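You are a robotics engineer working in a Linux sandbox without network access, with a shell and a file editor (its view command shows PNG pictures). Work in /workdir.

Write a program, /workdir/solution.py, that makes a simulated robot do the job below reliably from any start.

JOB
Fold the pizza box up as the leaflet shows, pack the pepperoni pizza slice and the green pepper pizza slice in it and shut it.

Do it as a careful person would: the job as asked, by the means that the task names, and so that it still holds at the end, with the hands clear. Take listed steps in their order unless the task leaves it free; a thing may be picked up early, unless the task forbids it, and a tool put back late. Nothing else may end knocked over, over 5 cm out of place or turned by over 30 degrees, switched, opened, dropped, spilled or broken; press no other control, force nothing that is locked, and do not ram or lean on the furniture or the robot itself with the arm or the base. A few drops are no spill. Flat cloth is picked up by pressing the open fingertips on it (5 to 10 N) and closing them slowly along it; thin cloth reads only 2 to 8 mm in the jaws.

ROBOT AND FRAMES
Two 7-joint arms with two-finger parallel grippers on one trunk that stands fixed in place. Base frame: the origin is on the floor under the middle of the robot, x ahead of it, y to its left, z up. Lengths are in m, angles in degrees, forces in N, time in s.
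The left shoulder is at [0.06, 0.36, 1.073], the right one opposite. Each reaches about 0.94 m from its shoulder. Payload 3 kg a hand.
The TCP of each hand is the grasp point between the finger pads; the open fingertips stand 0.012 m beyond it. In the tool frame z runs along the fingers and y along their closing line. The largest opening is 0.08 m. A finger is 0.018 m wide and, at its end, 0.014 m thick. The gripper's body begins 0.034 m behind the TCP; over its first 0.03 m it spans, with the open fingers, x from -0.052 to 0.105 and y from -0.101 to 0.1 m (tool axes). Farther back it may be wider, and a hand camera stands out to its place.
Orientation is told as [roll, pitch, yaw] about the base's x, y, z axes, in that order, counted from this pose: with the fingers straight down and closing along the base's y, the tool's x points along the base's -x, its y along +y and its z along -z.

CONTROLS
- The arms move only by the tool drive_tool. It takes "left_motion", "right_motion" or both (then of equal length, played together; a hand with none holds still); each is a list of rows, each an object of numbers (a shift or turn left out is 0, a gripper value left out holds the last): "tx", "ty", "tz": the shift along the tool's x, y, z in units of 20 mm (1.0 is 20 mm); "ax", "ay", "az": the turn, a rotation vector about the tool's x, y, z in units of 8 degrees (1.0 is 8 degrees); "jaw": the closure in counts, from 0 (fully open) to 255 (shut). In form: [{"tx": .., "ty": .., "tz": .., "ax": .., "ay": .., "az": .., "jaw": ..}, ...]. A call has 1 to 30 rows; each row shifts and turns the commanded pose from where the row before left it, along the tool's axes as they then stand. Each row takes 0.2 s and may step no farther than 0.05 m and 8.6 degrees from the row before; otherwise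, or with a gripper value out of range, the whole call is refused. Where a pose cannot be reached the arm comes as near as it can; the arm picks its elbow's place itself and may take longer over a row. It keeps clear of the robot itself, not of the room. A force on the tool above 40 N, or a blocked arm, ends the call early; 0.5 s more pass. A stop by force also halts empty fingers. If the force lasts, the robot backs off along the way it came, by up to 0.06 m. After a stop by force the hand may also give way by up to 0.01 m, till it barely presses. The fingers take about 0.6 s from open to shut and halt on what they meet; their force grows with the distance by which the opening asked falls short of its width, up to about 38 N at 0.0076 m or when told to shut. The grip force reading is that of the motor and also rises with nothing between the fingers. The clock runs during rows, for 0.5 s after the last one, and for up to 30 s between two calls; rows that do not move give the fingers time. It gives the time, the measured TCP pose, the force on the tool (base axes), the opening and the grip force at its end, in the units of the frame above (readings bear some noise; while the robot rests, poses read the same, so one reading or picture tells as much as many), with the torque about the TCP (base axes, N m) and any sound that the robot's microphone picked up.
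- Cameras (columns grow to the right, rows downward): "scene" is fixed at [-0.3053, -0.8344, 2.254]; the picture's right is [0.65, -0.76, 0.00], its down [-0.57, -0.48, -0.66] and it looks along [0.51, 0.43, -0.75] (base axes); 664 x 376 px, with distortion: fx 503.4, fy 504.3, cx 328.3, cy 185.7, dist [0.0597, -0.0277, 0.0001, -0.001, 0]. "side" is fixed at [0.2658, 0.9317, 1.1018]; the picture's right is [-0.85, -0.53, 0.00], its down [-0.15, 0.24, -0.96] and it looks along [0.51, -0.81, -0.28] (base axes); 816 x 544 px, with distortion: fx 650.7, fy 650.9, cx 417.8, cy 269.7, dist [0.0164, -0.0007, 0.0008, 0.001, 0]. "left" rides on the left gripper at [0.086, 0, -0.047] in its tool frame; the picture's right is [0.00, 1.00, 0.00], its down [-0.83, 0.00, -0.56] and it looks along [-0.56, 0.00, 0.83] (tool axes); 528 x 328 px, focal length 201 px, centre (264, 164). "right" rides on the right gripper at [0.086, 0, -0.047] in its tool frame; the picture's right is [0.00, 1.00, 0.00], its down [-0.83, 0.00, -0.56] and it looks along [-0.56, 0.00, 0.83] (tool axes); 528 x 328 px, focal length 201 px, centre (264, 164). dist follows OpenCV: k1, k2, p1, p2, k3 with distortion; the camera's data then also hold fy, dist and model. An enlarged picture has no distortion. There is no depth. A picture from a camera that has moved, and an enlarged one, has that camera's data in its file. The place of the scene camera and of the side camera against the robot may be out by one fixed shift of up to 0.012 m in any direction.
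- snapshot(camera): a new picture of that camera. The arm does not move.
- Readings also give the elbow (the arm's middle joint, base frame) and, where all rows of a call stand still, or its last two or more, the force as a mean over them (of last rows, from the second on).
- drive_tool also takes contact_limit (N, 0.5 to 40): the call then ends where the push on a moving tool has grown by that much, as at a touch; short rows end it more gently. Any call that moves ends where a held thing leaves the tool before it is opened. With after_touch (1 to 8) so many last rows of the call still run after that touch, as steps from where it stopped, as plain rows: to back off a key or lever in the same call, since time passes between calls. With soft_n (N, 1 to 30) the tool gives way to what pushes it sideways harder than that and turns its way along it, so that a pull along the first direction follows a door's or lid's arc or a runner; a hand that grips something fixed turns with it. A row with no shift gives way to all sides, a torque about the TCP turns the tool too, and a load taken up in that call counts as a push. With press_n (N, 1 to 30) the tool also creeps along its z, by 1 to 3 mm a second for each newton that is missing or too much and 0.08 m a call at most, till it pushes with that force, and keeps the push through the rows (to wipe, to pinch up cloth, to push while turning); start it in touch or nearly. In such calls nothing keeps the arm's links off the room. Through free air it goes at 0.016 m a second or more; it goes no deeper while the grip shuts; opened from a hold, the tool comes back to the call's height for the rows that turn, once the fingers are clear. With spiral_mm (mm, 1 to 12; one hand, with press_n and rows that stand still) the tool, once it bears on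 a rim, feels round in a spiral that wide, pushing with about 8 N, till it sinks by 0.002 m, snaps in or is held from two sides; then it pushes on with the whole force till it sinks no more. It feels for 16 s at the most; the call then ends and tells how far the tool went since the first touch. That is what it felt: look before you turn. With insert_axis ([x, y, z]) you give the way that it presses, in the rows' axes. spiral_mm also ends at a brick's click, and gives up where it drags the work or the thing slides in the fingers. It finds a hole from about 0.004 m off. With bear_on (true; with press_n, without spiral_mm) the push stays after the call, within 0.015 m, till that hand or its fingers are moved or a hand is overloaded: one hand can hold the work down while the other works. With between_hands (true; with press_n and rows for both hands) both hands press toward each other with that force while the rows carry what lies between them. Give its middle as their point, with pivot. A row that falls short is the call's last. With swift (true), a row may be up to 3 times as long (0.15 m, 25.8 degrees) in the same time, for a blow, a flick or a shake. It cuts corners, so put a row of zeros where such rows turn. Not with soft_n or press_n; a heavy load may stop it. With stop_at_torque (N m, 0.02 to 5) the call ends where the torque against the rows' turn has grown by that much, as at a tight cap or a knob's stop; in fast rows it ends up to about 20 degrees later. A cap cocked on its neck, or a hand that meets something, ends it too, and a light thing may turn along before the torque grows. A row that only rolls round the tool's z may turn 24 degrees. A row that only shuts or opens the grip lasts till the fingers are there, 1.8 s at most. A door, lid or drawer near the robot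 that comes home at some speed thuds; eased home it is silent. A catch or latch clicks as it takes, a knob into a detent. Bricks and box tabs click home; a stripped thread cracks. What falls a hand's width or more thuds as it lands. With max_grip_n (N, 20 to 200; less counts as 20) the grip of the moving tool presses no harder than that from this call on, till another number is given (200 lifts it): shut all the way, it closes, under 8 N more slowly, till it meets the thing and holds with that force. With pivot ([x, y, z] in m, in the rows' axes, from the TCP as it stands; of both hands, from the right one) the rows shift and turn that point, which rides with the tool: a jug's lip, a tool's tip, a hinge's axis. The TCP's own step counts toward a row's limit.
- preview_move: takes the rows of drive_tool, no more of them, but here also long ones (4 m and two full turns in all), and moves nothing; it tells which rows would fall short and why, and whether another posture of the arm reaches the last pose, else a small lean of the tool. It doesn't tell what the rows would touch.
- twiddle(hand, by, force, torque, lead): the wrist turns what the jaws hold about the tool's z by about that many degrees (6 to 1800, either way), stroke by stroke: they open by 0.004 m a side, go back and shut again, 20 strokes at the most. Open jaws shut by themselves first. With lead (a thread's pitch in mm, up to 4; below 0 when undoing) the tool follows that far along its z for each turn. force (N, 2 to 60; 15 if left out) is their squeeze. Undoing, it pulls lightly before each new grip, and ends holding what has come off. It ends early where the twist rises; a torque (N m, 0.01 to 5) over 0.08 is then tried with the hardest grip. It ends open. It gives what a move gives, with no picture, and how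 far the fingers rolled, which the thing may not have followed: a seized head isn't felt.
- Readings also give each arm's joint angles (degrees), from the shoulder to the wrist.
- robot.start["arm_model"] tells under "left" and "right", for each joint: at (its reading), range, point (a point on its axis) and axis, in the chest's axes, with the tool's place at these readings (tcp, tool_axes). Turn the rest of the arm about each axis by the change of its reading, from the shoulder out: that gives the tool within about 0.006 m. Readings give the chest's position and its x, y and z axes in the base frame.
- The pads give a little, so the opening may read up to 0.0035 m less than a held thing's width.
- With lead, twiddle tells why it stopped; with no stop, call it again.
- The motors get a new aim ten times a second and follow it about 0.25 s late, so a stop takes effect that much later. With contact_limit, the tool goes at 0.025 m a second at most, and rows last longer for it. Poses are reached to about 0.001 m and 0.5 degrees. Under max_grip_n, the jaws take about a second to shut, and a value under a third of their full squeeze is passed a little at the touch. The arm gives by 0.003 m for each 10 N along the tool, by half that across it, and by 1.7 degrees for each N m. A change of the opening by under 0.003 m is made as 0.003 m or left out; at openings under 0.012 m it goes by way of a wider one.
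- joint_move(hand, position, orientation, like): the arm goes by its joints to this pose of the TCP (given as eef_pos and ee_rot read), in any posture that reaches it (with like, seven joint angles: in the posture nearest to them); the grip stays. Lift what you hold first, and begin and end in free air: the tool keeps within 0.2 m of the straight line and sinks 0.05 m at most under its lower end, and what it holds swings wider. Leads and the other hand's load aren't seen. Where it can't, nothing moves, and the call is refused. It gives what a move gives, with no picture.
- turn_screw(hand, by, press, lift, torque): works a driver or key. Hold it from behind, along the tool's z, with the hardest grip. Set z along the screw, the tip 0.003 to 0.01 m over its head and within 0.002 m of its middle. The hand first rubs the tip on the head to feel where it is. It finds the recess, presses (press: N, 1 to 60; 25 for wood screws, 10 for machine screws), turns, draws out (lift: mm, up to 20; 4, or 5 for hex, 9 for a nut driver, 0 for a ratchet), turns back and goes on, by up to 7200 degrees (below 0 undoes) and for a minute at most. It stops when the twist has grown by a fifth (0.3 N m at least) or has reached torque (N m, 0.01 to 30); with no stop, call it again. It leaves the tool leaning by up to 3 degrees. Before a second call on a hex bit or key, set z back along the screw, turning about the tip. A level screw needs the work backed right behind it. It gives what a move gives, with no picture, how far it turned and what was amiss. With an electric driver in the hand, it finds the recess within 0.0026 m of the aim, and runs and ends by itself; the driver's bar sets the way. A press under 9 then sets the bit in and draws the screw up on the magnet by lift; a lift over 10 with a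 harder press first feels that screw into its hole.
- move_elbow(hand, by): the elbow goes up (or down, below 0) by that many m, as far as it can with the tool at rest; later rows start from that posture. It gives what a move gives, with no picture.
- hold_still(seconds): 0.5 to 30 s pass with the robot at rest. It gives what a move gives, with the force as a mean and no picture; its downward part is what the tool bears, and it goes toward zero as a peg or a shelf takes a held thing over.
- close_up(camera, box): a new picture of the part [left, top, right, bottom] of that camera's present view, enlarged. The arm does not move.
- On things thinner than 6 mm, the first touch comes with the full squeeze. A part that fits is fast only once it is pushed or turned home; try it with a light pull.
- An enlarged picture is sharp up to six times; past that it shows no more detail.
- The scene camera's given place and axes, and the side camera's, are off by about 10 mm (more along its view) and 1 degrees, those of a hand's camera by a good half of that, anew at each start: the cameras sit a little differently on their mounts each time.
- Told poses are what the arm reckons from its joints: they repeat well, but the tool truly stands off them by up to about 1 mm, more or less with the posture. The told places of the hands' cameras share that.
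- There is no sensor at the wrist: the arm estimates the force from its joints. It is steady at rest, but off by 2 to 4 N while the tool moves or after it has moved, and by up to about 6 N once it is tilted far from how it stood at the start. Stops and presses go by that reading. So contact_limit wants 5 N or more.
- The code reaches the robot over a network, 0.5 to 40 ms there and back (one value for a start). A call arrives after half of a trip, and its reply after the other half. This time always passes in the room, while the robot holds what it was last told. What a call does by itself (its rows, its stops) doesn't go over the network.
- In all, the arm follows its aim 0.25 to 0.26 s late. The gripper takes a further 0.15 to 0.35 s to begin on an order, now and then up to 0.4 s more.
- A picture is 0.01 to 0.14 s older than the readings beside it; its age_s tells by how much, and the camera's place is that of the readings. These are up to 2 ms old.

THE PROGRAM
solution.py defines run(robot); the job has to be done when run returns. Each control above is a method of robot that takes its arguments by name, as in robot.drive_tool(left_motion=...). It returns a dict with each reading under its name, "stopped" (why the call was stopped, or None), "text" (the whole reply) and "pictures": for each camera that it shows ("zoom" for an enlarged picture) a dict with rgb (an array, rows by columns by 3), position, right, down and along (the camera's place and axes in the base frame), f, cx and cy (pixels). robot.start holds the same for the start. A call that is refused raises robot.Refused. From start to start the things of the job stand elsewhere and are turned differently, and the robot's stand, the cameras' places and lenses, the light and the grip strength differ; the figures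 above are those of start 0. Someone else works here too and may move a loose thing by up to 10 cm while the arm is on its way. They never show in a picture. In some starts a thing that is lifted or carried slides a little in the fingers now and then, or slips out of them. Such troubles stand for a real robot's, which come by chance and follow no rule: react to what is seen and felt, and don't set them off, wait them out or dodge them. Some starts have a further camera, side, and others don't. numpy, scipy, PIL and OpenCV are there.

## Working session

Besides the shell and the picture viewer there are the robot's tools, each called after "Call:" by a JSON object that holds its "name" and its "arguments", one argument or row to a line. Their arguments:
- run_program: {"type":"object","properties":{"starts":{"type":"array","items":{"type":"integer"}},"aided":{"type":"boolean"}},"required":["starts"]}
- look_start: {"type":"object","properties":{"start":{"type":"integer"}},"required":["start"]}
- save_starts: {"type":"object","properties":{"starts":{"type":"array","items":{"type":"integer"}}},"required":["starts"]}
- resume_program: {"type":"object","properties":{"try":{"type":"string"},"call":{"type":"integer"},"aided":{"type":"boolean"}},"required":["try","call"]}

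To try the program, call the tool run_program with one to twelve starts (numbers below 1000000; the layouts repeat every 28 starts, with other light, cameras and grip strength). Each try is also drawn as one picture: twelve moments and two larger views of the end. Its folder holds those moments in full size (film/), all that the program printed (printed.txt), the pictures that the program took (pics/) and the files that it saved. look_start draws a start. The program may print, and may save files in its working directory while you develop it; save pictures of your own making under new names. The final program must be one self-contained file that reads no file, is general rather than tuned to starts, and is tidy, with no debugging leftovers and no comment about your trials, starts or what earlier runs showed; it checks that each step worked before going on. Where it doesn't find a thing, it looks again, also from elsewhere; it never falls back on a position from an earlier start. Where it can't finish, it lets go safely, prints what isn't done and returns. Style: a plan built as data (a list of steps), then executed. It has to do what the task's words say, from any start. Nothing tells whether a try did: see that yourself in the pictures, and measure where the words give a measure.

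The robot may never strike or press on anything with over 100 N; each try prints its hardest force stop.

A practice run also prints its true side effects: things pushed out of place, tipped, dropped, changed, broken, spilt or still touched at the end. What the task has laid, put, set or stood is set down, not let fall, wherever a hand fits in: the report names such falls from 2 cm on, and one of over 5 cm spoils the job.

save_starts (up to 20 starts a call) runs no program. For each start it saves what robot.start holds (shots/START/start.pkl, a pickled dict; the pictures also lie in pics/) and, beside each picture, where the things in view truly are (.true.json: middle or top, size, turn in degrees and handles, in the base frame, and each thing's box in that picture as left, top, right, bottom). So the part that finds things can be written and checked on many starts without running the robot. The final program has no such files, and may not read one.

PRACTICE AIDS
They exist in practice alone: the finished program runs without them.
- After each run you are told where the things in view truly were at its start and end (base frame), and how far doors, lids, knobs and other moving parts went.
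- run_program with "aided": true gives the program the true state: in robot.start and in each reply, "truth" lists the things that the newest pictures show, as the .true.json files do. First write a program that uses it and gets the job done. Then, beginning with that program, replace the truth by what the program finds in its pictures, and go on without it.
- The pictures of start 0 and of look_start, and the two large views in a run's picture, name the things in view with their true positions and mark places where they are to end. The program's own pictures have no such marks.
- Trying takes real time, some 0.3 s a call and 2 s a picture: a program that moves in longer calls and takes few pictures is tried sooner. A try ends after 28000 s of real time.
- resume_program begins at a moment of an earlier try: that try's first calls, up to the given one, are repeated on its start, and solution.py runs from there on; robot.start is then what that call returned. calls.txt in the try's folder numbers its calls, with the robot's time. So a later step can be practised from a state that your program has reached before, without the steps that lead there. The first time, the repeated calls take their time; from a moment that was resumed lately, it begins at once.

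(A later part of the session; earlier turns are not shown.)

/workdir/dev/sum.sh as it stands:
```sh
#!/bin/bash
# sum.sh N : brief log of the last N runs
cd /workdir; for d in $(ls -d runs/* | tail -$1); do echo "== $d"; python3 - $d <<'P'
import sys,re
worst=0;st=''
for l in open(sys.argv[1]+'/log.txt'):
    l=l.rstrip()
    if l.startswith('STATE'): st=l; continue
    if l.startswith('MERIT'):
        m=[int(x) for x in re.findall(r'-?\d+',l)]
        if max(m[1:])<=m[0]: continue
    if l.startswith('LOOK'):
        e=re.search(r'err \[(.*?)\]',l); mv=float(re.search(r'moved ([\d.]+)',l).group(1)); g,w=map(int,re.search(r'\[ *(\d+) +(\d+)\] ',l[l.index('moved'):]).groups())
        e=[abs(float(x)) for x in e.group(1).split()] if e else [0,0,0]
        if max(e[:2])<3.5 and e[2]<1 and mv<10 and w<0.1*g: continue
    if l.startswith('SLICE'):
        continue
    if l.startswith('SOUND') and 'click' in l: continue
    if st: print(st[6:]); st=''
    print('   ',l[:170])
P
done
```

```bash
cd /workdir; dev/sum.sh 12
```

```text
== runs/092_start0
8 gauge the left camera
    CAL 19 left [-2.7 -0.2  2.7  0.2  0.3  0.4] err [-0.6  0.5  0. ]
19 fold up one side
    STOP 102 drive_tool stopped in row 3 (left hand): the force on the tool passed i [(array([-3.,  3., 13.]), 17.0)]
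    Could not fold up one side: stopped in row 3 (left hand): the force on the tool passed its limit at 40 N (the readings are from after the stop); the commanded pose is now
109 fold up one side
    MERIT [ 78.  65.  38.  16.  67.  74. 259.]
    LOOK 111 l [772. 272. 174.] moved 43.4 err [-0.1  1.5  0.1] [268   0] Rbear=-2 Rside=72 | Rside=68
111 fold up one side
    LOOK 134 l [791. 268. 171.] moved 24.4 err [0.4 0.9 0.2] [116   0] Rbear=-2 Rside=85 | Rside=82
134 fold up the other side
    SLIDE [790.6 268.  171.4] -> [690.  360.  171.4] [690.  360.    2.5] [660.  200.    2.5] left 1 -90
    LOOK 196 l [681. 198.   3.] moved 11.7 err [ 1.2 -0.7 -0.1] [118   0] Lside=35 Rbear=-3 Rfear=-4 Rside=84 | Lside=33 Rside=82
    LOOK 217 l [702. 199.   3.] moved 20.9 err [-0.   0.2 -0.2] [111   2] Lbear=-2 Lside=86 Rbear=-3 Rfear=-4 Rside=83 | Lside=84 Rside=82
217 gauge the right camera
    CAL 228 right [ 7.2  6.  14.3  0.7 -0.4 -0.3] err [0.  0.7 0.2]
255 fold in the front ears
    SLIDE [702.4 199.1   2.8] -> [674.9 196.   -3.2] [647.5 193.   -9.1] [620. 190. -15.] left -1 -90
347 bend the lid's flap
    SLIDE [625.6 190.1 -14.7] -> [623.8 176.7  -3.1] [621.9 163.4   8.4] [620. 150.  20.] right -1 90
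384 bend the lid's right wing
    SLIDE [616.4 150.1  20.5] -> [630.  160.   20.5] [630. 160.  75.] [610. 140.  75.] right -1 -90
    LOOK 422 r [602. 141.  76.] moved 5.7 err [-1.5  6.3  0.3] [56  0] bwall=35 flap=66 lid=-3 Rwing=58 | bwall=33
422 bend the lid's left wing
    SLIDE [601.8 140.5  75.7] -> [630.  120.   75.7] [630. 120.  85.] [640. 100.  85.] right -1 -90
462 pack one slice
    PLACED [0.3 1.  0. ]
487 pack the other slice
    PLACED [0.9 0.5 1.4]
531 shut the lid with its flap inside
    MERIT [248.  62. 262.]
    The box is folded, packed and shut.
    TIMES 1050 77 {'joint_move': 122, 'njoint_move': 65, 'snapshot': 40, 'nsnapshot': 65, 'drive_tool': 581, 'ndrive_tool': 415, 'hold_still': 109, 'nhold_still': 17}
== runs/092_start10
8 gauge the left camera
    CAL 19 left [11.3  5.6  0.8  0.1 -0.  -0.1] err [0.4 1.6 0.1]
19 fold up one side
    LOOK 65 l [729.  96.   1.] moved 10.6 err [-0.3  0.7  0. ] [127   0] Lside=36 | Lside=34
    LOOK 86 l [749.  98.   1.] moved 20.2 err [-1.1  1.2 -0.2] [111   0] Lbear=-2 Lside=84 | Lside=83
86 fold up the other side
    SLIDE [749.5  97.5   0.7] -> [630.  120.    0.7] [630.  120.   -0.5] [610.  120.   -0.5] left -1 -90
    STOP 132 drive_tool stopped in row 3 (left hand): the force on the tool passed i [(array([ 0., -0.,  3.]), 76.9)]
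    Could not fold up the other side: stopped in row 3 (left hand): the force on the tool passed its limit at 40 N (the readings are from after the stop); the commanded pose 
140 fold up the other side
    LOOK 165 l [585. 121.  -0.] moved 15.4 err [-0.2  0.9  0.1] [84  3] Lbear=-2 Lside=84 Rside=37 | Lside=82 Rside=38
    MERIT [-79. -77. -90.]
    LOOK 186 l [562. 126.  -1.] moved 23.0 err [ 0.2  3.6 -0. ] [71  0] Lbear=-2 Lside=84 Rfear=-2 Rside=83 | Lside=82 Rside=82
186 gauge the right camera
    CAL 197 right [1.7 0.6 3.6 0.1 0.1 0.3] err [-0.1 -0.1 -0. ]
197 fold in the back ears
    SLIDE [562.1 122.1  -0.6] -> [660.  120.   -0.6] [660.  120.   -0.5] [610.  120.   -0.5] right -1 -90
266 roll the front wall over the ears and lock it
    STOP 282 drive_tool stopped in row 30 (right hand): the held thing left the tool [(array([-2.,  0.,  1.]), 34.3)]
339 bend the lid's right wing
    SLIDE [610.3 120.3  -0.2] -> [630.  120.   -0.2] [630. 120.  85.] [630.  90.  85.] right -1 -90
402 pack one slice
    STOP 420 drive_tool stopped in row 4 (right hand): the held thing left the tool; [(array([-1., -1., -0.]), 51.2)]
    PLACED [0.  0.  0.1]
429 pack the other slice
    FETCH {'yaw': np.float64(-90.0), 'along': np.float64(-25.0), 'lean': np.float64(10.0), 'tilt': 0, 'name': None, 'rest': None} 38.15641505576332 [ 809.4 -209.   766. ] 35.
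    STOP 445 drive_tool stopped in row 4 (right hand): the held thing left the tool; [(array([-3.,  1., -0.]), 51.2)]
    PLACED [0.7 1.  0.2]
493 shut the lid with its flap inside
    MERIT [250.  52. 257.]
    The box is folded, packed and shut.
    TIMES 987 74 {'joint_move': 122, 'njoint_move': 65, 'snapshot': 37, 'nsnapshot': 62, 'drive_tool': 532, 'ndrive_tool': 381, 'hold_still': 104, 'nhold_still': 16}
== runs/092_start11
8 gauge the left camera
    CAL 20 left [ 3.9  2.9 -1.6  0.2  0.3 -0.6] err [-0.4 -0.3  0.1]
20 fold up one side
    LOOK 87 l [722. 398.   8.] moved 20.6 err [-2.1  0.1 -0.2] [122   0] Lbear=-2 Lside=84 | Lside=82
87 fold up the other side
    SLIDE [722.3 397.8   7.8] -> [698.2 301.8   5.9] [674.1 205.9   3.9] [650. 110.   2.] left -1 -90
    LOOK 148 l [631. 111.   2.] moved 14.6 err [-0.4 -1.1  0.2] [81  2] Lfear=-5 Lside=84 Rside=39 | Lside=82 Rside=38
    LOOK 169 l [609. 110.   2.] moved 22.1 err [-0.3 -0.8 -0.1] [75  0] Lfear=-5 Lside=84 Rbear=-6 Rfear=-5 Rside=86 | Lside=82 Rbear=-6 Rfear=-5 Rside=85
169 gauge the right camera
    CAL 180 right [ -0.6  -1.  -14.3   0.3  -0.6  -0.3] err [0.9 1.4 0. ]
180 fold in the back ears
    SLIDE [610.1 112.2   1.9] -> [690.  160.    1.9] [690. 160.   2.] [650. 100.   2.] left -1 -90
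224 fold in the front ears
    SLIDE [648.2 100.6   2. ] -> [655.5 120.4  -4.3] [662.7 140.2 -10.7] [670. 160. -17.] left -1 -90
316 bend the lid's flap
    SLIDE [668.9 159.4 -17.3] -> [669.3 156.2  -4.9] [669.6 153.1   7.6] [670. 150.  20.] left -1 -90
354 bend the lid's right wing
    SLIDE [672.9 152.9  20.3] -> [690.  120.   20.3] [690. 120.  85.] [650.  60.  85.] left -1 -90
421 pack one slice
    PLACED [1.6 0.6 0.1]
446 pack the other slice
    FETCH {'yaw': np.float64(90.0), 'along': np.float64(25.0), 'lean': np.float64(-15.0), 'tilt': 0, 'name': None, 'rest': None} 23.237603113452906 [ 789.9 -152.4  766. ] 40.
    STOP 462 drive_tool stopped in row 4 (right hand): the held thing left the tool; [(array([1., 1., 2.]), 51.4)]
    STOP 483 drive_tool stopped in row 4 (right hand): the held thing left the tool; [(array([0., 0., 2.]), 51.4)]
    PLACED [0.1 2.5 1.3]
513 shut the lid with its flap inside
    MERIT [201. 174. 210.]
    The box is folded, packed and shut.
    TIMES 973 75 {'joint_move': 114, 'njoint_move': 68, 'snapshot': 39, 'nsnapshot': 64, 'drive_tool': 522, 'ndrive_tool': 396, 'hold_still': 100, 'nhold_still': 16}
== runs/092_start13
8 gauge the left camera
    CAL 19 left [-1.  -3.1 -5.2  0.1  0.3 -0.5] err [ 0.  -0.4  0.3]
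19 fold up one side
    LOOK 86 l [681. 242.  25.] moved 20.6 err [-1.1 -0.4 -0. ] [127   0] Lbear=-2 Lside=85 | Lside=83
86 fold up the other side
    SLIDE [680.9 241.6  24.8] -> [600.  160.   24.8] [600.  160.   -0.5] [610.  140.   -0.5] left -1 -90
    STOP 132 drive_tool stopped in row 2 (left hand): the force on the tool passed i [(array([-8.,  3.,  9.]), 73.3)]
    Could not fold up the other side: stopped in row 2 (left hand): the force on the tool passed its limit at 40 N (the readings are from after the stop); the commanded pose 
140 fold up the other side
    LOOK 165 l [591. 142.   0.] moved 12.9 err [ 0.1 -0.8  0.2] [100   0] Lbear=-2 Lside=83 Rside=40 | Lside=82 Rside=39
    MERIT [-140. -139. -139.]
    LOOK 186 l [570. 144.   0.] moved 21.2 err [ 0.3 -0.7 -0.1] [81  0] Lbear=-2 Lside=83 Rfear=-2 Rside=83 | Lside=82 Rside=82
186 gauge the right camera
    CAL 197 right [-6.3  3.6  7.2 -0.2  0.3 -0.2] err [ 0.6  0.7 -0.1]
324 bend the lid's right wing
    SLIDE [572.6 147.5   0.9] -> [591.8 128.3  28.9] [610.9 109.2  57. ] [630.  90.  85.] left -1 -90
    LOOK 347 r [636.  91.  85.] moved 6.4 err [ 1.2 -5.4  0.4] [53  0] bwall=34 flap=66 | bwall=34
    LOOK 366 r [636.  92.  85.] moved 1.5 err [ 1.4 -6.   0.2] [50  2] bwall=37 flap=66 Rwing=58 | bwall=36
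391 pack one slice
    STOP 409 drive_tool stopped in row 4 (right hand): the held thing left the tool; [(array([-2., -0.,  0.]), 51.3)]
    PLACED [1.2 0.1 0.2]
418 pack the other slice
    FETCH {'yaw': np.float64(90.0), 'along': np.float64(25.0), 'lean': np.float64(-15.0), 'tilt': 0, 'name': None, 'rest': None} 28.889164826101023 [ 791.1 -163.2  766. ] 42.
    STOP 435 drive_tool stopped in row 1 (right hand): the held thing left the tool; [(array([-1., -0., -1.]), 51.5)]
    STOP 455 drive_tool stopped in row 4 (right hand): the held thing left the tool; [(array([-0.,  0.,  0.]), 51.5)]
    PLACED [1.4 1.4 0.2]
485 shut the lid with its flap inside
    MERIT [252.  34. 260.]
    The box is folded, packed and shut.
    TIMES 930 74 {'joint_move': 118, 'njoint_move': 66, 'snapshot': 37, 'nsnapshot': 60, 'drive_tool': 483, 'ndrive_tool': 374, 'hold_still': 99, 'nhold_still': 16}
== runs/092_start14
8 gauge the left camera
    CAL 19 left [ 9.1  3.1  4.1 -0.3  0.  -1. ] err [-1.   0.4 -0.1]
19 fold up one side
    LOOK 64 l [628. 103.  18.] moved 10.1 err [-1.7  0.5  0. ] [72  0] Lside=40 | Lside=38
    LOOK 85 l [646. 108.  18.] moved 19.6 err [-2.5  0.9 -0.2] [85  1] Lbear=-2 Lside=84 | Lside=82
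85 fold up the other side
    LOOK 131 l [630. 105.  18.] moved 14.4 err [-1.1  0.5 -0.1] [93  0] Lbear=-2 Lside=83 Rside=38 | Lside=82 Rside=38
    LOST 152 left [64 12] Lside=81 Rbear=-9 Rfear=-9 Rside=86
    Could not fold up the other side: the box is not where it was.
158 fold up the other side
    MERIT [177. 155. 149. 169. -24. -16. 192.]
    LOOK 160 l [610. 101.  18.] moved 21.4 err [-1.1  1.8  0. ] [202   0] Lbear=-2 Lside=83 Rbear=-6 Rfear=-5 Rside=69 | Lside=81 Rbear=-9 Rfear=-9 Rside=86
160 fold up the other side
    SLIDE [610.2 101.4  17.8] -> [613.5 100.9  12.5] [616.7 100.5   7.3] [620. 100.   2.] left -1 -90
    LOOK 163 l [603. 100.  18.] moved 7.3 err [-8.2  2.9  0.1] [99  7] Lbear=-2 Lside=91 Rbear=-6 Rfear=-9 Rside=74 | Lside=81 Rbear=-9 Rfear=-9 Rside=86
    LOOK 174 l [609. 100.   2.] moved 12.1 err [-10.4   3.    0.1] [181   5] Lside=94 Rbear=-7 Rfear=-11 Rside=77 | Lside=82 Rbear=-9 Rfear=-9 Rside=86
    CRASH Traceback (most recent call last):
      File "solution.py", line 1913, in run
        try: _run(robot); print('TIMES',round(time.time()-t),round(time.process_time()),{k:round(v) for k,v in TIMES.items()})
             ~~~~^^^^^^^
      File "solution.py", line 1752, in run
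        left = execute(cell, PLAN)
      File "solution.py", line 1743, in execute
        step.action(cell)
        ~~~~~~~~~~~^^^^^^
      File "solution.py", line 1119, in fold_side
        jaws = min(straddles(cell, (yaw,)), key=lambda each: hand_strain(cell, lie(cell.box)[None], [each.stroke()]) + each.pose(0).p[0] / 100)
    ValueError: min() iterable argument is empty
    
== runs/092_start19
8 gauge the left camera
    CAL 19 left [ -2.5  -2.5 -11.9   0.8   0.3   0.4] err [ 0.8  0.  -0. ]
19 fold up one side
    LOOK 65 l [702. 228.  -5.] moved 10.8 err [ 0.2 -0.8  0.1] [137   0] Lside=37 | Lside=36
    LOOK 86 l [724. 227.  -5.] moved 22.7 err [-0.8 -0.1 -0.2] [126   1] Lbear=-2 Lside=85 | Lside=83
86 fold up the other side
    SLIDE [724.4 226.5  -5.3] -> [699.6 204.4  -2.9] [674.8 182.2  -0.4] [650. 160.   2.] left -1 -90
    LOOK 89 l [721. 226.  -5.] moved 4.4 err [-3.9 -1.3  0.4] [192   4] Lside=89 | Lside=83
    LOOK 100 l [646. 161.   2.] moved 5.2 err [-4.3 -1.3  0.5] [202   5] Lside=89 | Lside=83
    LOOK 147 l [628. 162.   2.] moved 14.6 err [ 0.9 -0.  -0.2] [81  1] Lside=89 Rside=39 | Lside=83 Rside=39
    LOOK 168 l [606. 162.   2.] moved 21.7 err [ 1.  -0.  -0.1] [74  1] Lside=89 Rbear=-2 Rfear=-2 Rside=82 | Lside=83 Rside=81
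168 gauge the right camera
    CAL 179 right [ 2.4  0.1 -0.2  0.1 -0.1  0. ] err [0.2 0.3 0. ]
179 fold in the back ears
    SLIDE [605.6 162.1   2. ] -> [690. 160.   2.] [690. 160.   2.] [650. 160.   2.] left -1 -90
    LOOK 194 l [644. 164.   2.] moved 7.1 err [-6.1  2.4  0. ] [189   5] Lside=91 Rbear=-2 Rfear=-4 Rside=78 | Lside=83 Rside=81
223 fold in the front ears
    SLIDE [650.8 160.7   1.9] -> [690.  200.    1.9] [690. 200. -24.] [680. 230. -24.] left -1 -90
265 roll the front wall over the ears and lock it
    SLIDE [678.3 228.  -23.9] -> [690.  200.  -23.9] [690. 200.   2.] [650. 160.   2.] left -1 -90
351 bend the lid's right wing
    SLIDE [652.6 161.5   2.4] -> [690.  120.    2.4] [690. 120.  85.] [650.  60.  85.] right -1 -90
414 pack one slice
    STOP 433 drive_tool stopped in row 3 (right hand): the held thing left the tool; [(array([-1.,  0., -2.]), 51.4)]
    PLACED [0.5 0.  0.5]
441 pack the other slice
    FETCH {'yaw': np.float64(90.0), 'along': np.float64(45.0), 'lean': np.float64(-20.0), 'tilt': 0, 'name': None, 'rest': None} 25.3794846775545 [ 804.4 -189.5  766. ] 35.59
    STOP 458 drive_tool stopped in row 13 (right hand): the held thing left the tool [(array([ 0.,  1., -0.]), 51.4)]
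    PLACED [0.3 0.5 0.3]
506 shut the lid with its flap inside
    MERIT [191.  11. 200.]
    The box is folded, packed and shut.
    TIMES 992 75 {'joint_move': 124, 'njoint_move': 66, 'snapshot': 35, 'nsnapshot': 64, 'drive_tool': 547, 'ndrive_tool': 391, 'hold_still': 99, 'nhold_still': 16}
== runs/092_start21
8 gauge the left camera
    CAL 19 left [  2.6  -1.5 -11.2   0.1   0.7  -0.6] err [-0.3  1.8  0.2]
19 fold up one side
    LOOK 65 l [661. 253.   4.] moved 11.0 err [0.2 2.4 0.2] [134   0] Lside=37 | Lside=35
    LOOK 86 l [681. 255.   4.] moved 20.7 err [-0.8  2.9 -0.1] [129   0] Lbear=-2 Lside=85 | Lside=83
86 fold up the other side
    SLIDE [681.4 254.6   3.8] -> [660.9 203.1   3.2] [640.5 151.5   2.6] [620. 100.   2.] left -1 -90
    LOOK 147 l [600. 102.   2.] moved 13.6 err [-0.1  1.5  0.2] [90  2] Lbear=-2 Lfear=-4 Lside=84 Rside=39 | Lside=83 Rside=38
    LOOK 168 l [576. 102.   2.] moved 25.4 err [0.1 1.9 0.1] [77  1] Lbear=-2 Lfear=-4 Lside=84 Rfear=-2 Rside=84 | Lside=83 Rside=83
168 gauge the right camera
    CAL 179 right [ -2.6  -0.8 -11.3  -0.1   0.8  -0.2] err [0.1 0.8 0. ]
179 fold in the back ears
    SLIDE [575.8 101.    1.8] -> [660.  120.    1.8] [660. 120.   2.] [620. 100.   2.] right -1 -90
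    LOOK 193 r [615.  99.   2.] moved 6.2 err [-5.4 -3.4  0.6] [203   8] Lside=88 Rbear=-2 Rfear=-5 Rside=81 | Lside=82 Rside=83
320 bend the lid's right wing
    SLIDE [620.9 104.6   2.8] -> [630.   80.    2.8] [630.  80.  85.] [630.  90.  85.] right -1 -90
383 pack one slice
    FETCH {'yaw': np.float64(90.0), 'along': np.float64(25.0), 'lean': np.float64(-15.0), 'tilt': 0, 'name': None, 'rest': None} 26.242209897448333 [ 822.2 -218.8  766. ] 24.
    STOP 401 drive_tool stopped in row 4 (right hand): the held thing left the tool; [(array([1., 2., 3.]), 49.9)]
    STOP 422 drive_tool stopped in row 4 (right hand): the held thing left the tool; [(array([0., 1., 2.]), 48.5)]
    PLACED [2.1 0.2 0.7]
431 pack the other slice
    FETCH {'yaw': np.float64(90.0), 'along': np.float64(45.0), 'lean': np.float64(-35.0), 'tilt': 6, 'name': None, 'rest': None} 4.6576010932751615 [ 808.1 -204.2  766. ] 35.
    STOP 447 drive_tool stopped in row 3 (right hand): the held thing left the tool; [(array([0., 1., 2.]), 51.1)]
    PLACED [1.8 0.3 0.6]
495 shut the lid with its flap inside
    MERIT [248. 236. 253.]
    The box is folded, packed and shut.
    TIMES 949 74 {'joint_move': 118, 'njoint_move': 64, 'snapshot': 38, 'nsnapshot': 62, 'drive_tool': 507, 'ndrive_tool': 384, 'hold_still': 100, 'nhold_still': 16}
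== runs/092_start23
8 gauge the left camera
    CAL 19 left [ 0.7  5.9 -4.3  0.6 -0.5  0. ] err [-0.5  0.7  0.1]
19 fold up one side
    LOOK 86 l [734. 105.  -8.] moved 23.6 err [-2.   0.5 -0.1] [127   0] Lbear=-2 Lside=85 | Lside=83
86 fold up the other side
    SLIDE [734.1 104.8  -7.7] -> [692.7 106.5  -4.5] [651.4 108.3  -1.2] [610. 110.   2.] left -1 -90
    LOOK 89 l [731. 105.  -7.] moved 3.8 err [-5.1 -0.   0.2] [135   5] Lfear=-2 Lside=88 | Lside=83
    LOOK 100 l [602. 110.   2.] moved 8.5 err [-7.7 -0.4  0.1] [202   0] Lside=91 | Lside=83
    LOOK 168 l [572. 113.   2.] moved 23.5 err [-0.3  1.  -0.2] [82  0] Lfear=-2 Lside=89 Rbear=-5 Rfear=-4 Rside=86 | Lside=83 Rbear=-5 Rfear=-4 Rside=85
168 gauge the right camera
    CAL 179 right [-11.7  -1.1   5.3  -0.1  -0.1   0.1] err [ 0.3 -0.2 -0.1]
179 fold in the back ears
    SLIDE [572.7 112.    1.9] -> [630.  120.    1.9] [630. 120.   2.] [610. 110.   2.] right -1 -90
248 roll the front wall over the ears and lock it
    STOP 264 drive_tool stopped in row 30 (right hand): the held thing left the tool [(array([ 2., -1.,  2.]), 34.6)]
321 bend the lid's right wing
    SLIDE [608.6 114.1   2.3] -> [630.   80.    2.3] [630.  80.  85.] [630.  90.  85.] right -1 -90
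384 pack one slice
    PLACED [2.1 0.9 0.4]
409 pack the other slice
    FETCH {'yaw': np.float64(90.0), 'along': np.float64(45.0), 'lean': np.float64(-15.0), 'tilt': 0, 'name': None, 'rest': None} 23.658009829821594 [ 815.  -218.8  766. ] 31.
    STOP 425 drive_tool stopped in row 4 (right hand): the held thing left the tool; [(array([ 1., -0., -0.]), 51.3)]
    STOP 446 drive_tool stopped in row 4 (right hand): the held thing left the tool; [(array([-0., -0.,  1.]), 50.5)]
    PLACED [2.2 0.4 0.3]
475 shut the lid with its flap inside
    MERIT [259.  40. 269.]
    LOOK 500 l [625.  92.  85.] moved 3.0 err [ 0.7  3.8 -0. ] [281   0] bwall=90 flap=54 Lwing=85 lid=88 Rwing=88 | bwall=88 Lwing=88 lid=89 flap=90 Rwing=88
    The box is folded, packed and shut.
    TIMES 951 72 {'joint_move': 118, 'njoint_move': 62, 'snapshot': 33, 'nsnapshot': 60, 'drive_tool': 504, 'ndrive_tool': 368, 'hold_still': 102, 'nhold_still': 16}
== runs/092_start26
8 gauge the left camera
    CAL 20 left [ 1.4 -6.2  6.9 -0.3 -0.4  0.5] err [1.1 0.3 0.1]
20 fold up one side
    STOP 76 drive_tool stopped in row 4 (left hand): the force on the tool passed i [(array([ 2., -2., -0.]), 56.9)]
    Could not fold up one side: stopped in row 4 (left hand): the force on the tool passed its limit at 40 N (the readings are from after the stop); the commanded pose is now
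84 fold up one side
    LOOK 107 l [719. 198.  34.] moved 14.9 err [0.1 0.4 0.1] [123   0] Lbear=-4 Lside=84 | Lside=83
107 fold up the other side
    SLIDE [718.8 198.4  34. ] -> [600. 200.  34.] [600. 200.   2.] [570. 150.   2.] left -1 -90
    LOOK 122 l [566. 154.   2.] moved 6.6 err [-4.8  6.3  0.1] [89  2] Lside=90 | Lside=83
    LOOK 169 l [555. 149.   2.] moved 12.7 err [ 1.3  0.6 -0.1] [64  3] Lbear=-3 Lside=89 Rside=38 | Lside=83 Rside=38
    LOOK 190 l [532. 149.   3.] moved 24.1 err [0.7 1.3 0.1] [71  2] Lbear=-3 Lside=89 Rbear=-2 Rfear=-2 Rside=80 | Lside=82 Rside=80
190 gauge the right camera
    CAL 202 right [ 1.6  7.1 -0.1 -0.4 -0.6 -0.2] err [-1.2  0.5 -0.1]
259 roll the front wall over the ears and lock it
    STOP 278 drive_tool stopped in row 6 (right hand): the held thing left the tool; [(array([-2., -1.,  3.]), 26.5)]
336 bend the lid's right wing
    SLIDE [532.7 148.3   2.3] -> [565.1 128.9  29.8] [597.6 109.4  57.4] [630.  90.  85.] right -1 -90
400 pack one slice
    PLACED [0.5 0.  0.7]
426 pack the other slice
    STOP 442 drive_tool stopped in row 4 (right hand): the held thing left the tool; [(array([-1., -1., -0.]), 51.2)]
    PLACED [0.8 1.  0.6]
473 shut the lid with its flap inside
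    MERIT [246. 237. 256.]
    The box is folded, packed and shut.
    TIMES 947 73 {'joint_move': 120, 'njoint_move': 62, 'snapshot': 31, 'nsnapshot': 58, 'drive_tool': 492, 'ndrive_tool': 369, 'hold_still': 102, 'nhold_still': 16}
== runs/092_start4
8 gauge the left camera
    CAL 20 left [ 0.1 -6.   5.  -0.5  0.1  0.2] err [1.2 1.2 0.5]
20 fold up one side
    LOOK 87 l [706. 269.  30.] moved 21.8 err [0.6 1.9 0.2] [120   0] Lbear=-2 Lside=84 | Lside=84
87 fold up the other side
    SLIDE [706.  268.8  29.8] -> [657.3 269.2  18.4] [608.7 269.6   6.9] [560.  270.   -4.5] left -1 -90
    LOOK 90 l [702. 265.  30.] moved 5.7 err [-4.7  0.7  0.4] [163   2] Lside=90 | Lside=84
    LOOK 101 l [555. 276.  -4.] moved 9.3 err [-5.   6.   0.4] [189   2] Lside=90 | Lside=84
    LOOK 169 l [519. 273.  -5.] moved 31.4 err [1.  1.  0.2] [75  1] Lside=89 Rfear=-2 Rside=82 | Lside=83 Rside=81
169 gauge the right camera
    CAL 180 right [-4.4 -1.2 -8.7 -0.2  0.3 -0.5] err [-0.2 -1.7 -0.1]
180 fold in the back ears
    SLIDE [517.7 270.7  -5.4] -> [660.  280.   -5.4] [660.  280.   -4.5] [560.  270.   -4.5] left -1 -90
    LOOK 195 l [553. 278.  -4.] moved 11.8 err [-6.9  7.5  0.5] [169   2] Lside=93 Rbear=-2 Rfear=-3 Rside=77 | Lside=84 Rside=81
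    LOOK 200 r [560. 270.  -4.] moved 11.5 err [1.1 0.4 0.1] [86  0] Lfear=-2 Lside=93 Rbear=-2 Rside=80 | Lside=84 Rside=81
252 roll the front wall over the ears and lock it
    STOP 269 drive_tool stopped in row 2 (right hand): the held thing left the tool; [(array([1., 2., 3.]), 30.4)]
285 raise the back wall and the lid
    SLIDE [560.6 270.3  -4.3] -> [580.4 220.2  -2.2] [600.2 170.1  -0.1] [620. 120.   2.] left -1 -90
    STOP 307 drive_tool stopped in row 14 (left hand): the held thing left the tool; [(array([ 0., -0., -0.]), 0.0)]
    Could not raise the back wall and the lid: the jaws do not hold the left side.
    STOP 313 drive_tool stopped in row 3 (left hand): the force on the tool passed i [(array([ 0., -1., -1.]), 0.0)]
    While backing off: stopped in row 3 (left hand): the force on the tool passed its limit at 40 N (the readings are from after the stop); the commanded pose is now the meas
319 raise the back wall and the lid
    LOOK 321 l [602. 142.  -0.] moved 32.8 err [-0.5 -1.4  0.2] [256   0]  |
360 bend the lid's right wing
    SLIDE [607.3 144.    0.5] -> [598.2 146.   27.8] [589.1 148.   55.2] [580.  150.   82.5] right -1 -90
398 bend the lid's left wing
    SHORT 409 right hand out of reach, approached as far as the arm can: row 3 (row 3: joint 5 at its end (1 is at the shoulder); short by 0.007 m and 0.0 degrees)
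    Could not bend the lid's left wing: a pose was out of reach.
422 bend the lid's left wing
    SHORT 430 right hand out of reach, approached as far as the arm can: row 3 (row 3: joint 5 at its end (1 is at the shoulder); short by 0.006 m and 0.0 degrees)
    Could not bend the lid's left wing: a pose was out of reach.
443 bend the lid's left wing
    SHORT 451 right hand out of reach, approached as far as the arm can: row 3 (row 3: joint 5 at its end (1 is at the shoulder); short by 0.008 m and 0.0 degrees)
    Could not bend the lid's left wing: a pose was out of reach.
464 bend the lid's left wing
    SHORT 472 right hand out of reach, approached as far as the arm can: row 4 (row 4: joint 5 at its end (1 is at the shoulder); short by 0.013 m and 1.0 degrees)
    Could not bend the lid's left wing: a pose was out of reach.
485 bend the lid's left wing
    Not done: bend the lid's left wing; pack one slice; pack the other slice; swing the lid over with its wings inside; shut the lid with its flap inside.
    TIMES 930 77 {'joint_move': 146, 'njoint_move': 65, 'snapshot': 30, 'nsnapshot': 56, 'drive_tool': 494, 'ndrive_tool': 358, 'hold_still': 84, 'nhold_still': 14}
== runs/092_start5
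8 gauge the left camera
    CAL 19 left [-5.4  0.5 -6.5 -0.1  0.4  0.9] err [ 0.7 -0.3 -0.1]
19 fold up one side
    LOOK 65 l [681. 247. -16.] moved 19.6 err [-0.1 -0.6 -0.3] [132   0] Lside=37 | Lside=36
    STOP 73 drive_tool stopped in row 2 (left hand): the force on the tool passed i [(array([ 1., -0.,  0.]), 74.5)]
    Could not fold up one side: stopped in row 2 (left hand): the force on the tool passed its limit at 40 N (the readings are from after the stop); the commanded pose is now
81 fold up one side
    LOOK 104 l [701. 246. -12.] moved 30.9 err [-1.2 -0.1 -0.2] [128   0] Lbear=-2 Lside=84 | Lside=82
104 fold up the other side
    SLIDE [701.  245.8 -12.1] -> [630.  240.  -12.1] [630.  240.   -0.5] [610.  200.   -0.5] left -1 -90
    LOOK 107 l [698. 245. -12.] moved 4.3 err [-4.2 -1.5  0.3] [206   5] Lside=87 | Lside=82
    LOOK 118 l [607. 202.   0.] moved 4.6 err [-4.1 -1.9  0.2] [199   5] Lside=87 | Lside=82
    LOOK 165 l [595. 204.  -1.] moved 13.6 err [-0.  -0.1 -0.2] [81  1] Lside=87 Rside=39 | Lside=82 Rside=38
    MERIT [ -96. -105.  -94.]
    LOOK 186 l [574. 203.  -1.] moved 21.8 err [ 0.4 -0.1 -0.1] [76  1] Lside=87 Rside=83 | Lside=82 Rside=82
186 gauge the right camera
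    CAL 197 right [-8.2 -1.3 -3.8 -0.6  0.1 -0.2] err [-0.7  0.  -0. ]
197 fold in the back ears
    SLIDE [572.7 203.4  -0.9] -> [600.  200.   -0.9] [600. 200.   0.] [590. 140.   0.] right -1 -90
    LOOK 200 r [573. 204.  -1.] moved 0.8 err [-0.4  0.3  0.1] [57  8] Lfear=3 Lside=91 Rside=82 | Lside=82 Rside=82
    LOOK 211 r [583. 146.  -0.] moved 9.5 err [-7.4  5.4  0.2] [165   7] Lside=89 Rbear=-4 Rfear=-2 Rside=81 | Lside=82 Rside=82
238 fold in the front ears
    SLIDE [590.  141.1  -0.4] -> [630.  240.   -0.4] [630. 240. -19.] [630. 260. -19.] left -1 -90
280 roll the front wall over the ears and lock it
    SLIDE [630.8 259.9 -18.8] -> [620.5 213.3 -13.4] [610.3 166.6  -7.9] [600.  120.   -2.5] left -1 -90
    LOOK 298 l [601. 117.  -2.] moved 3.1 err [ 0.6 -1.4 -0.2] [77 10] Lbear=86 Lfear=86 Lside=80 Rbear=86 Rfear=86 Rside=77 | Lbear=85 Lfear=87 Lside=79 Rbear=84 Rfear=86 Rs
368 bend the lid's right wing
    SLIDE [602.4 118.5  -2.5] -> [630.  160.   -2.5] [630. 160.  85.] [610. 120.  85.] right -1 -90
431 pack one slice
    STOP 449 drive_tool stopped in row 4 (right hand): the held thing left the tool; [(array([-0., -1.,  2.]), 51.3)]
    PLACED [2.3 1.1 0.6]
458 pack the other slice
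    STOP 474 drive_tool stopped in row 4 (right hand): the held thing left the tool; [(array([-1., -0.,  2.]), 51.3)]
    PLACED [0.1 0.5 1. ]
503 shut the lid with its flap inside
    MERIT [232.  35. 237.]
    The box is folded, packed and shut.
    TIMES 984 76 {'joint_move': 124, 'njoint_move': 65, 'snapshot': 39, 'nsnapshot': 64, 'drive_tool': 531, 'ndrive_tool': 389, 'hold_still': 102, 'nhold_still': 16}
== runs/092_start7
8 gauge the left camera
    CAL 20 left [-4.6  0.4  0.  -0.1 -0.1 -0.2] err [-0.8  0.5  0. ]
20 fold up one side
    STOP 31 drive_tool stopped in row 2 (left hand): the force on the tool passed i [(array([-2.,  0.,  0.]), 77.8)]
    Could not fold up one side: stopped in row 2 (left hand): the force on the tool passed its limit at 40 N (the readings are from after the stop); the commanded pose is now
39 fold up one side
    LOOK 126 l [671. 227.  28.] moved 21.5 err [-2.3  1.  -0.1] [82  3] Lbear=-2 Lside=85 | Lside=83
126 fold up the other side
    SLIDE [670.7 227.   28.3] -> [647.1 211.3  18. ] [623.6 195.7   7.8] [600.  180.   -2.5] left -1 -90
    LOOK 129 l [669. 225.  29.] moved 3.5 err [-4.8 -0.2  0.3] [193  11] Lside=88 | Lside=83
    LOOK 140 l [596. 185.  -2.] moved 7.7 err [-5.2  3.3  0.4] [172   5] Lside=88 | Lside=83
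    LOOK 187 l [580. 181.  -2.] moved 16.1 err [-0.5  0.   0.1] [79  0] Lside=88 Rside=38 | Lside=83 Rside=38
    LOOK 208 l [555. 184.  -3.] moved 26.0 err [-0.3  1.4 -0.1] [72  0] Lside=88 Rfear=-2 Rside=84 | Lside=83 Rside=83
208 gauge the right camera
    CAL 219 right [ 0.  -2.6 -1.1 -0.7 -0.1 -0.1] err [0.  0.3 0. ]
219 fold in the back ears
    SLIDE [554.9 182.5  -2.4] -> [690.  200.   -2.4] [690. 200.   0.] [590. 170.   0.] left -1 -90
    LOOK 234 l [583. 175.   0.] moved 9.4 err [-7.1  5.3  0.3] [161  12] Lside=90 Rbear=-2 Rfear=-2 Rside=81 | Lside=83 Rside=82
364 bend the lid's right wing
    SLIDE [592.5 174.2   0.8] -> [630.  120.    0.8] [630. 120.  85.] [630.  90.  85.] right -1 -90
427 pack one slice
    PLACED [1.9 1.6 0.3]
452 raise the back wall and the lid
    SLIDE [632.7  91.2  85.3] -> [631.8  94.1  57.6] [630.9  97.1  29.8] [630. 100.   2.] right -1 -90
487 pack the other slice
    SLIDE [628.9 102.5   2.3] -> [632.6 101.7  29.8] [636.3 100.8  57.4] [640. 100.  85.] right -1 -90
    FETCH {'yaw': np.float64(90.0), 'along': np.float64(25.0), 'lean': np.float64(-20.0), 'tilt': 0, 'name': None, 'rest': None} 27.338360014471164 [ 788.4 -116.7  766. ] 31.
    PLACED [1.5 1.5 0.6]
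565 shut the lid with its flap inside
    MERIT [250.  51. 264.]
    The box is folded, packed and shut.
    TIMES 1036 81 {'joint_move': 128, 'njoint_move': 73, 'snapshot': 40, 'nsnapshot': 69, 'drive_tool': 557, 'ndrive_tool': 436, 'hold_still': 108, 'nhold_still': 18}
```

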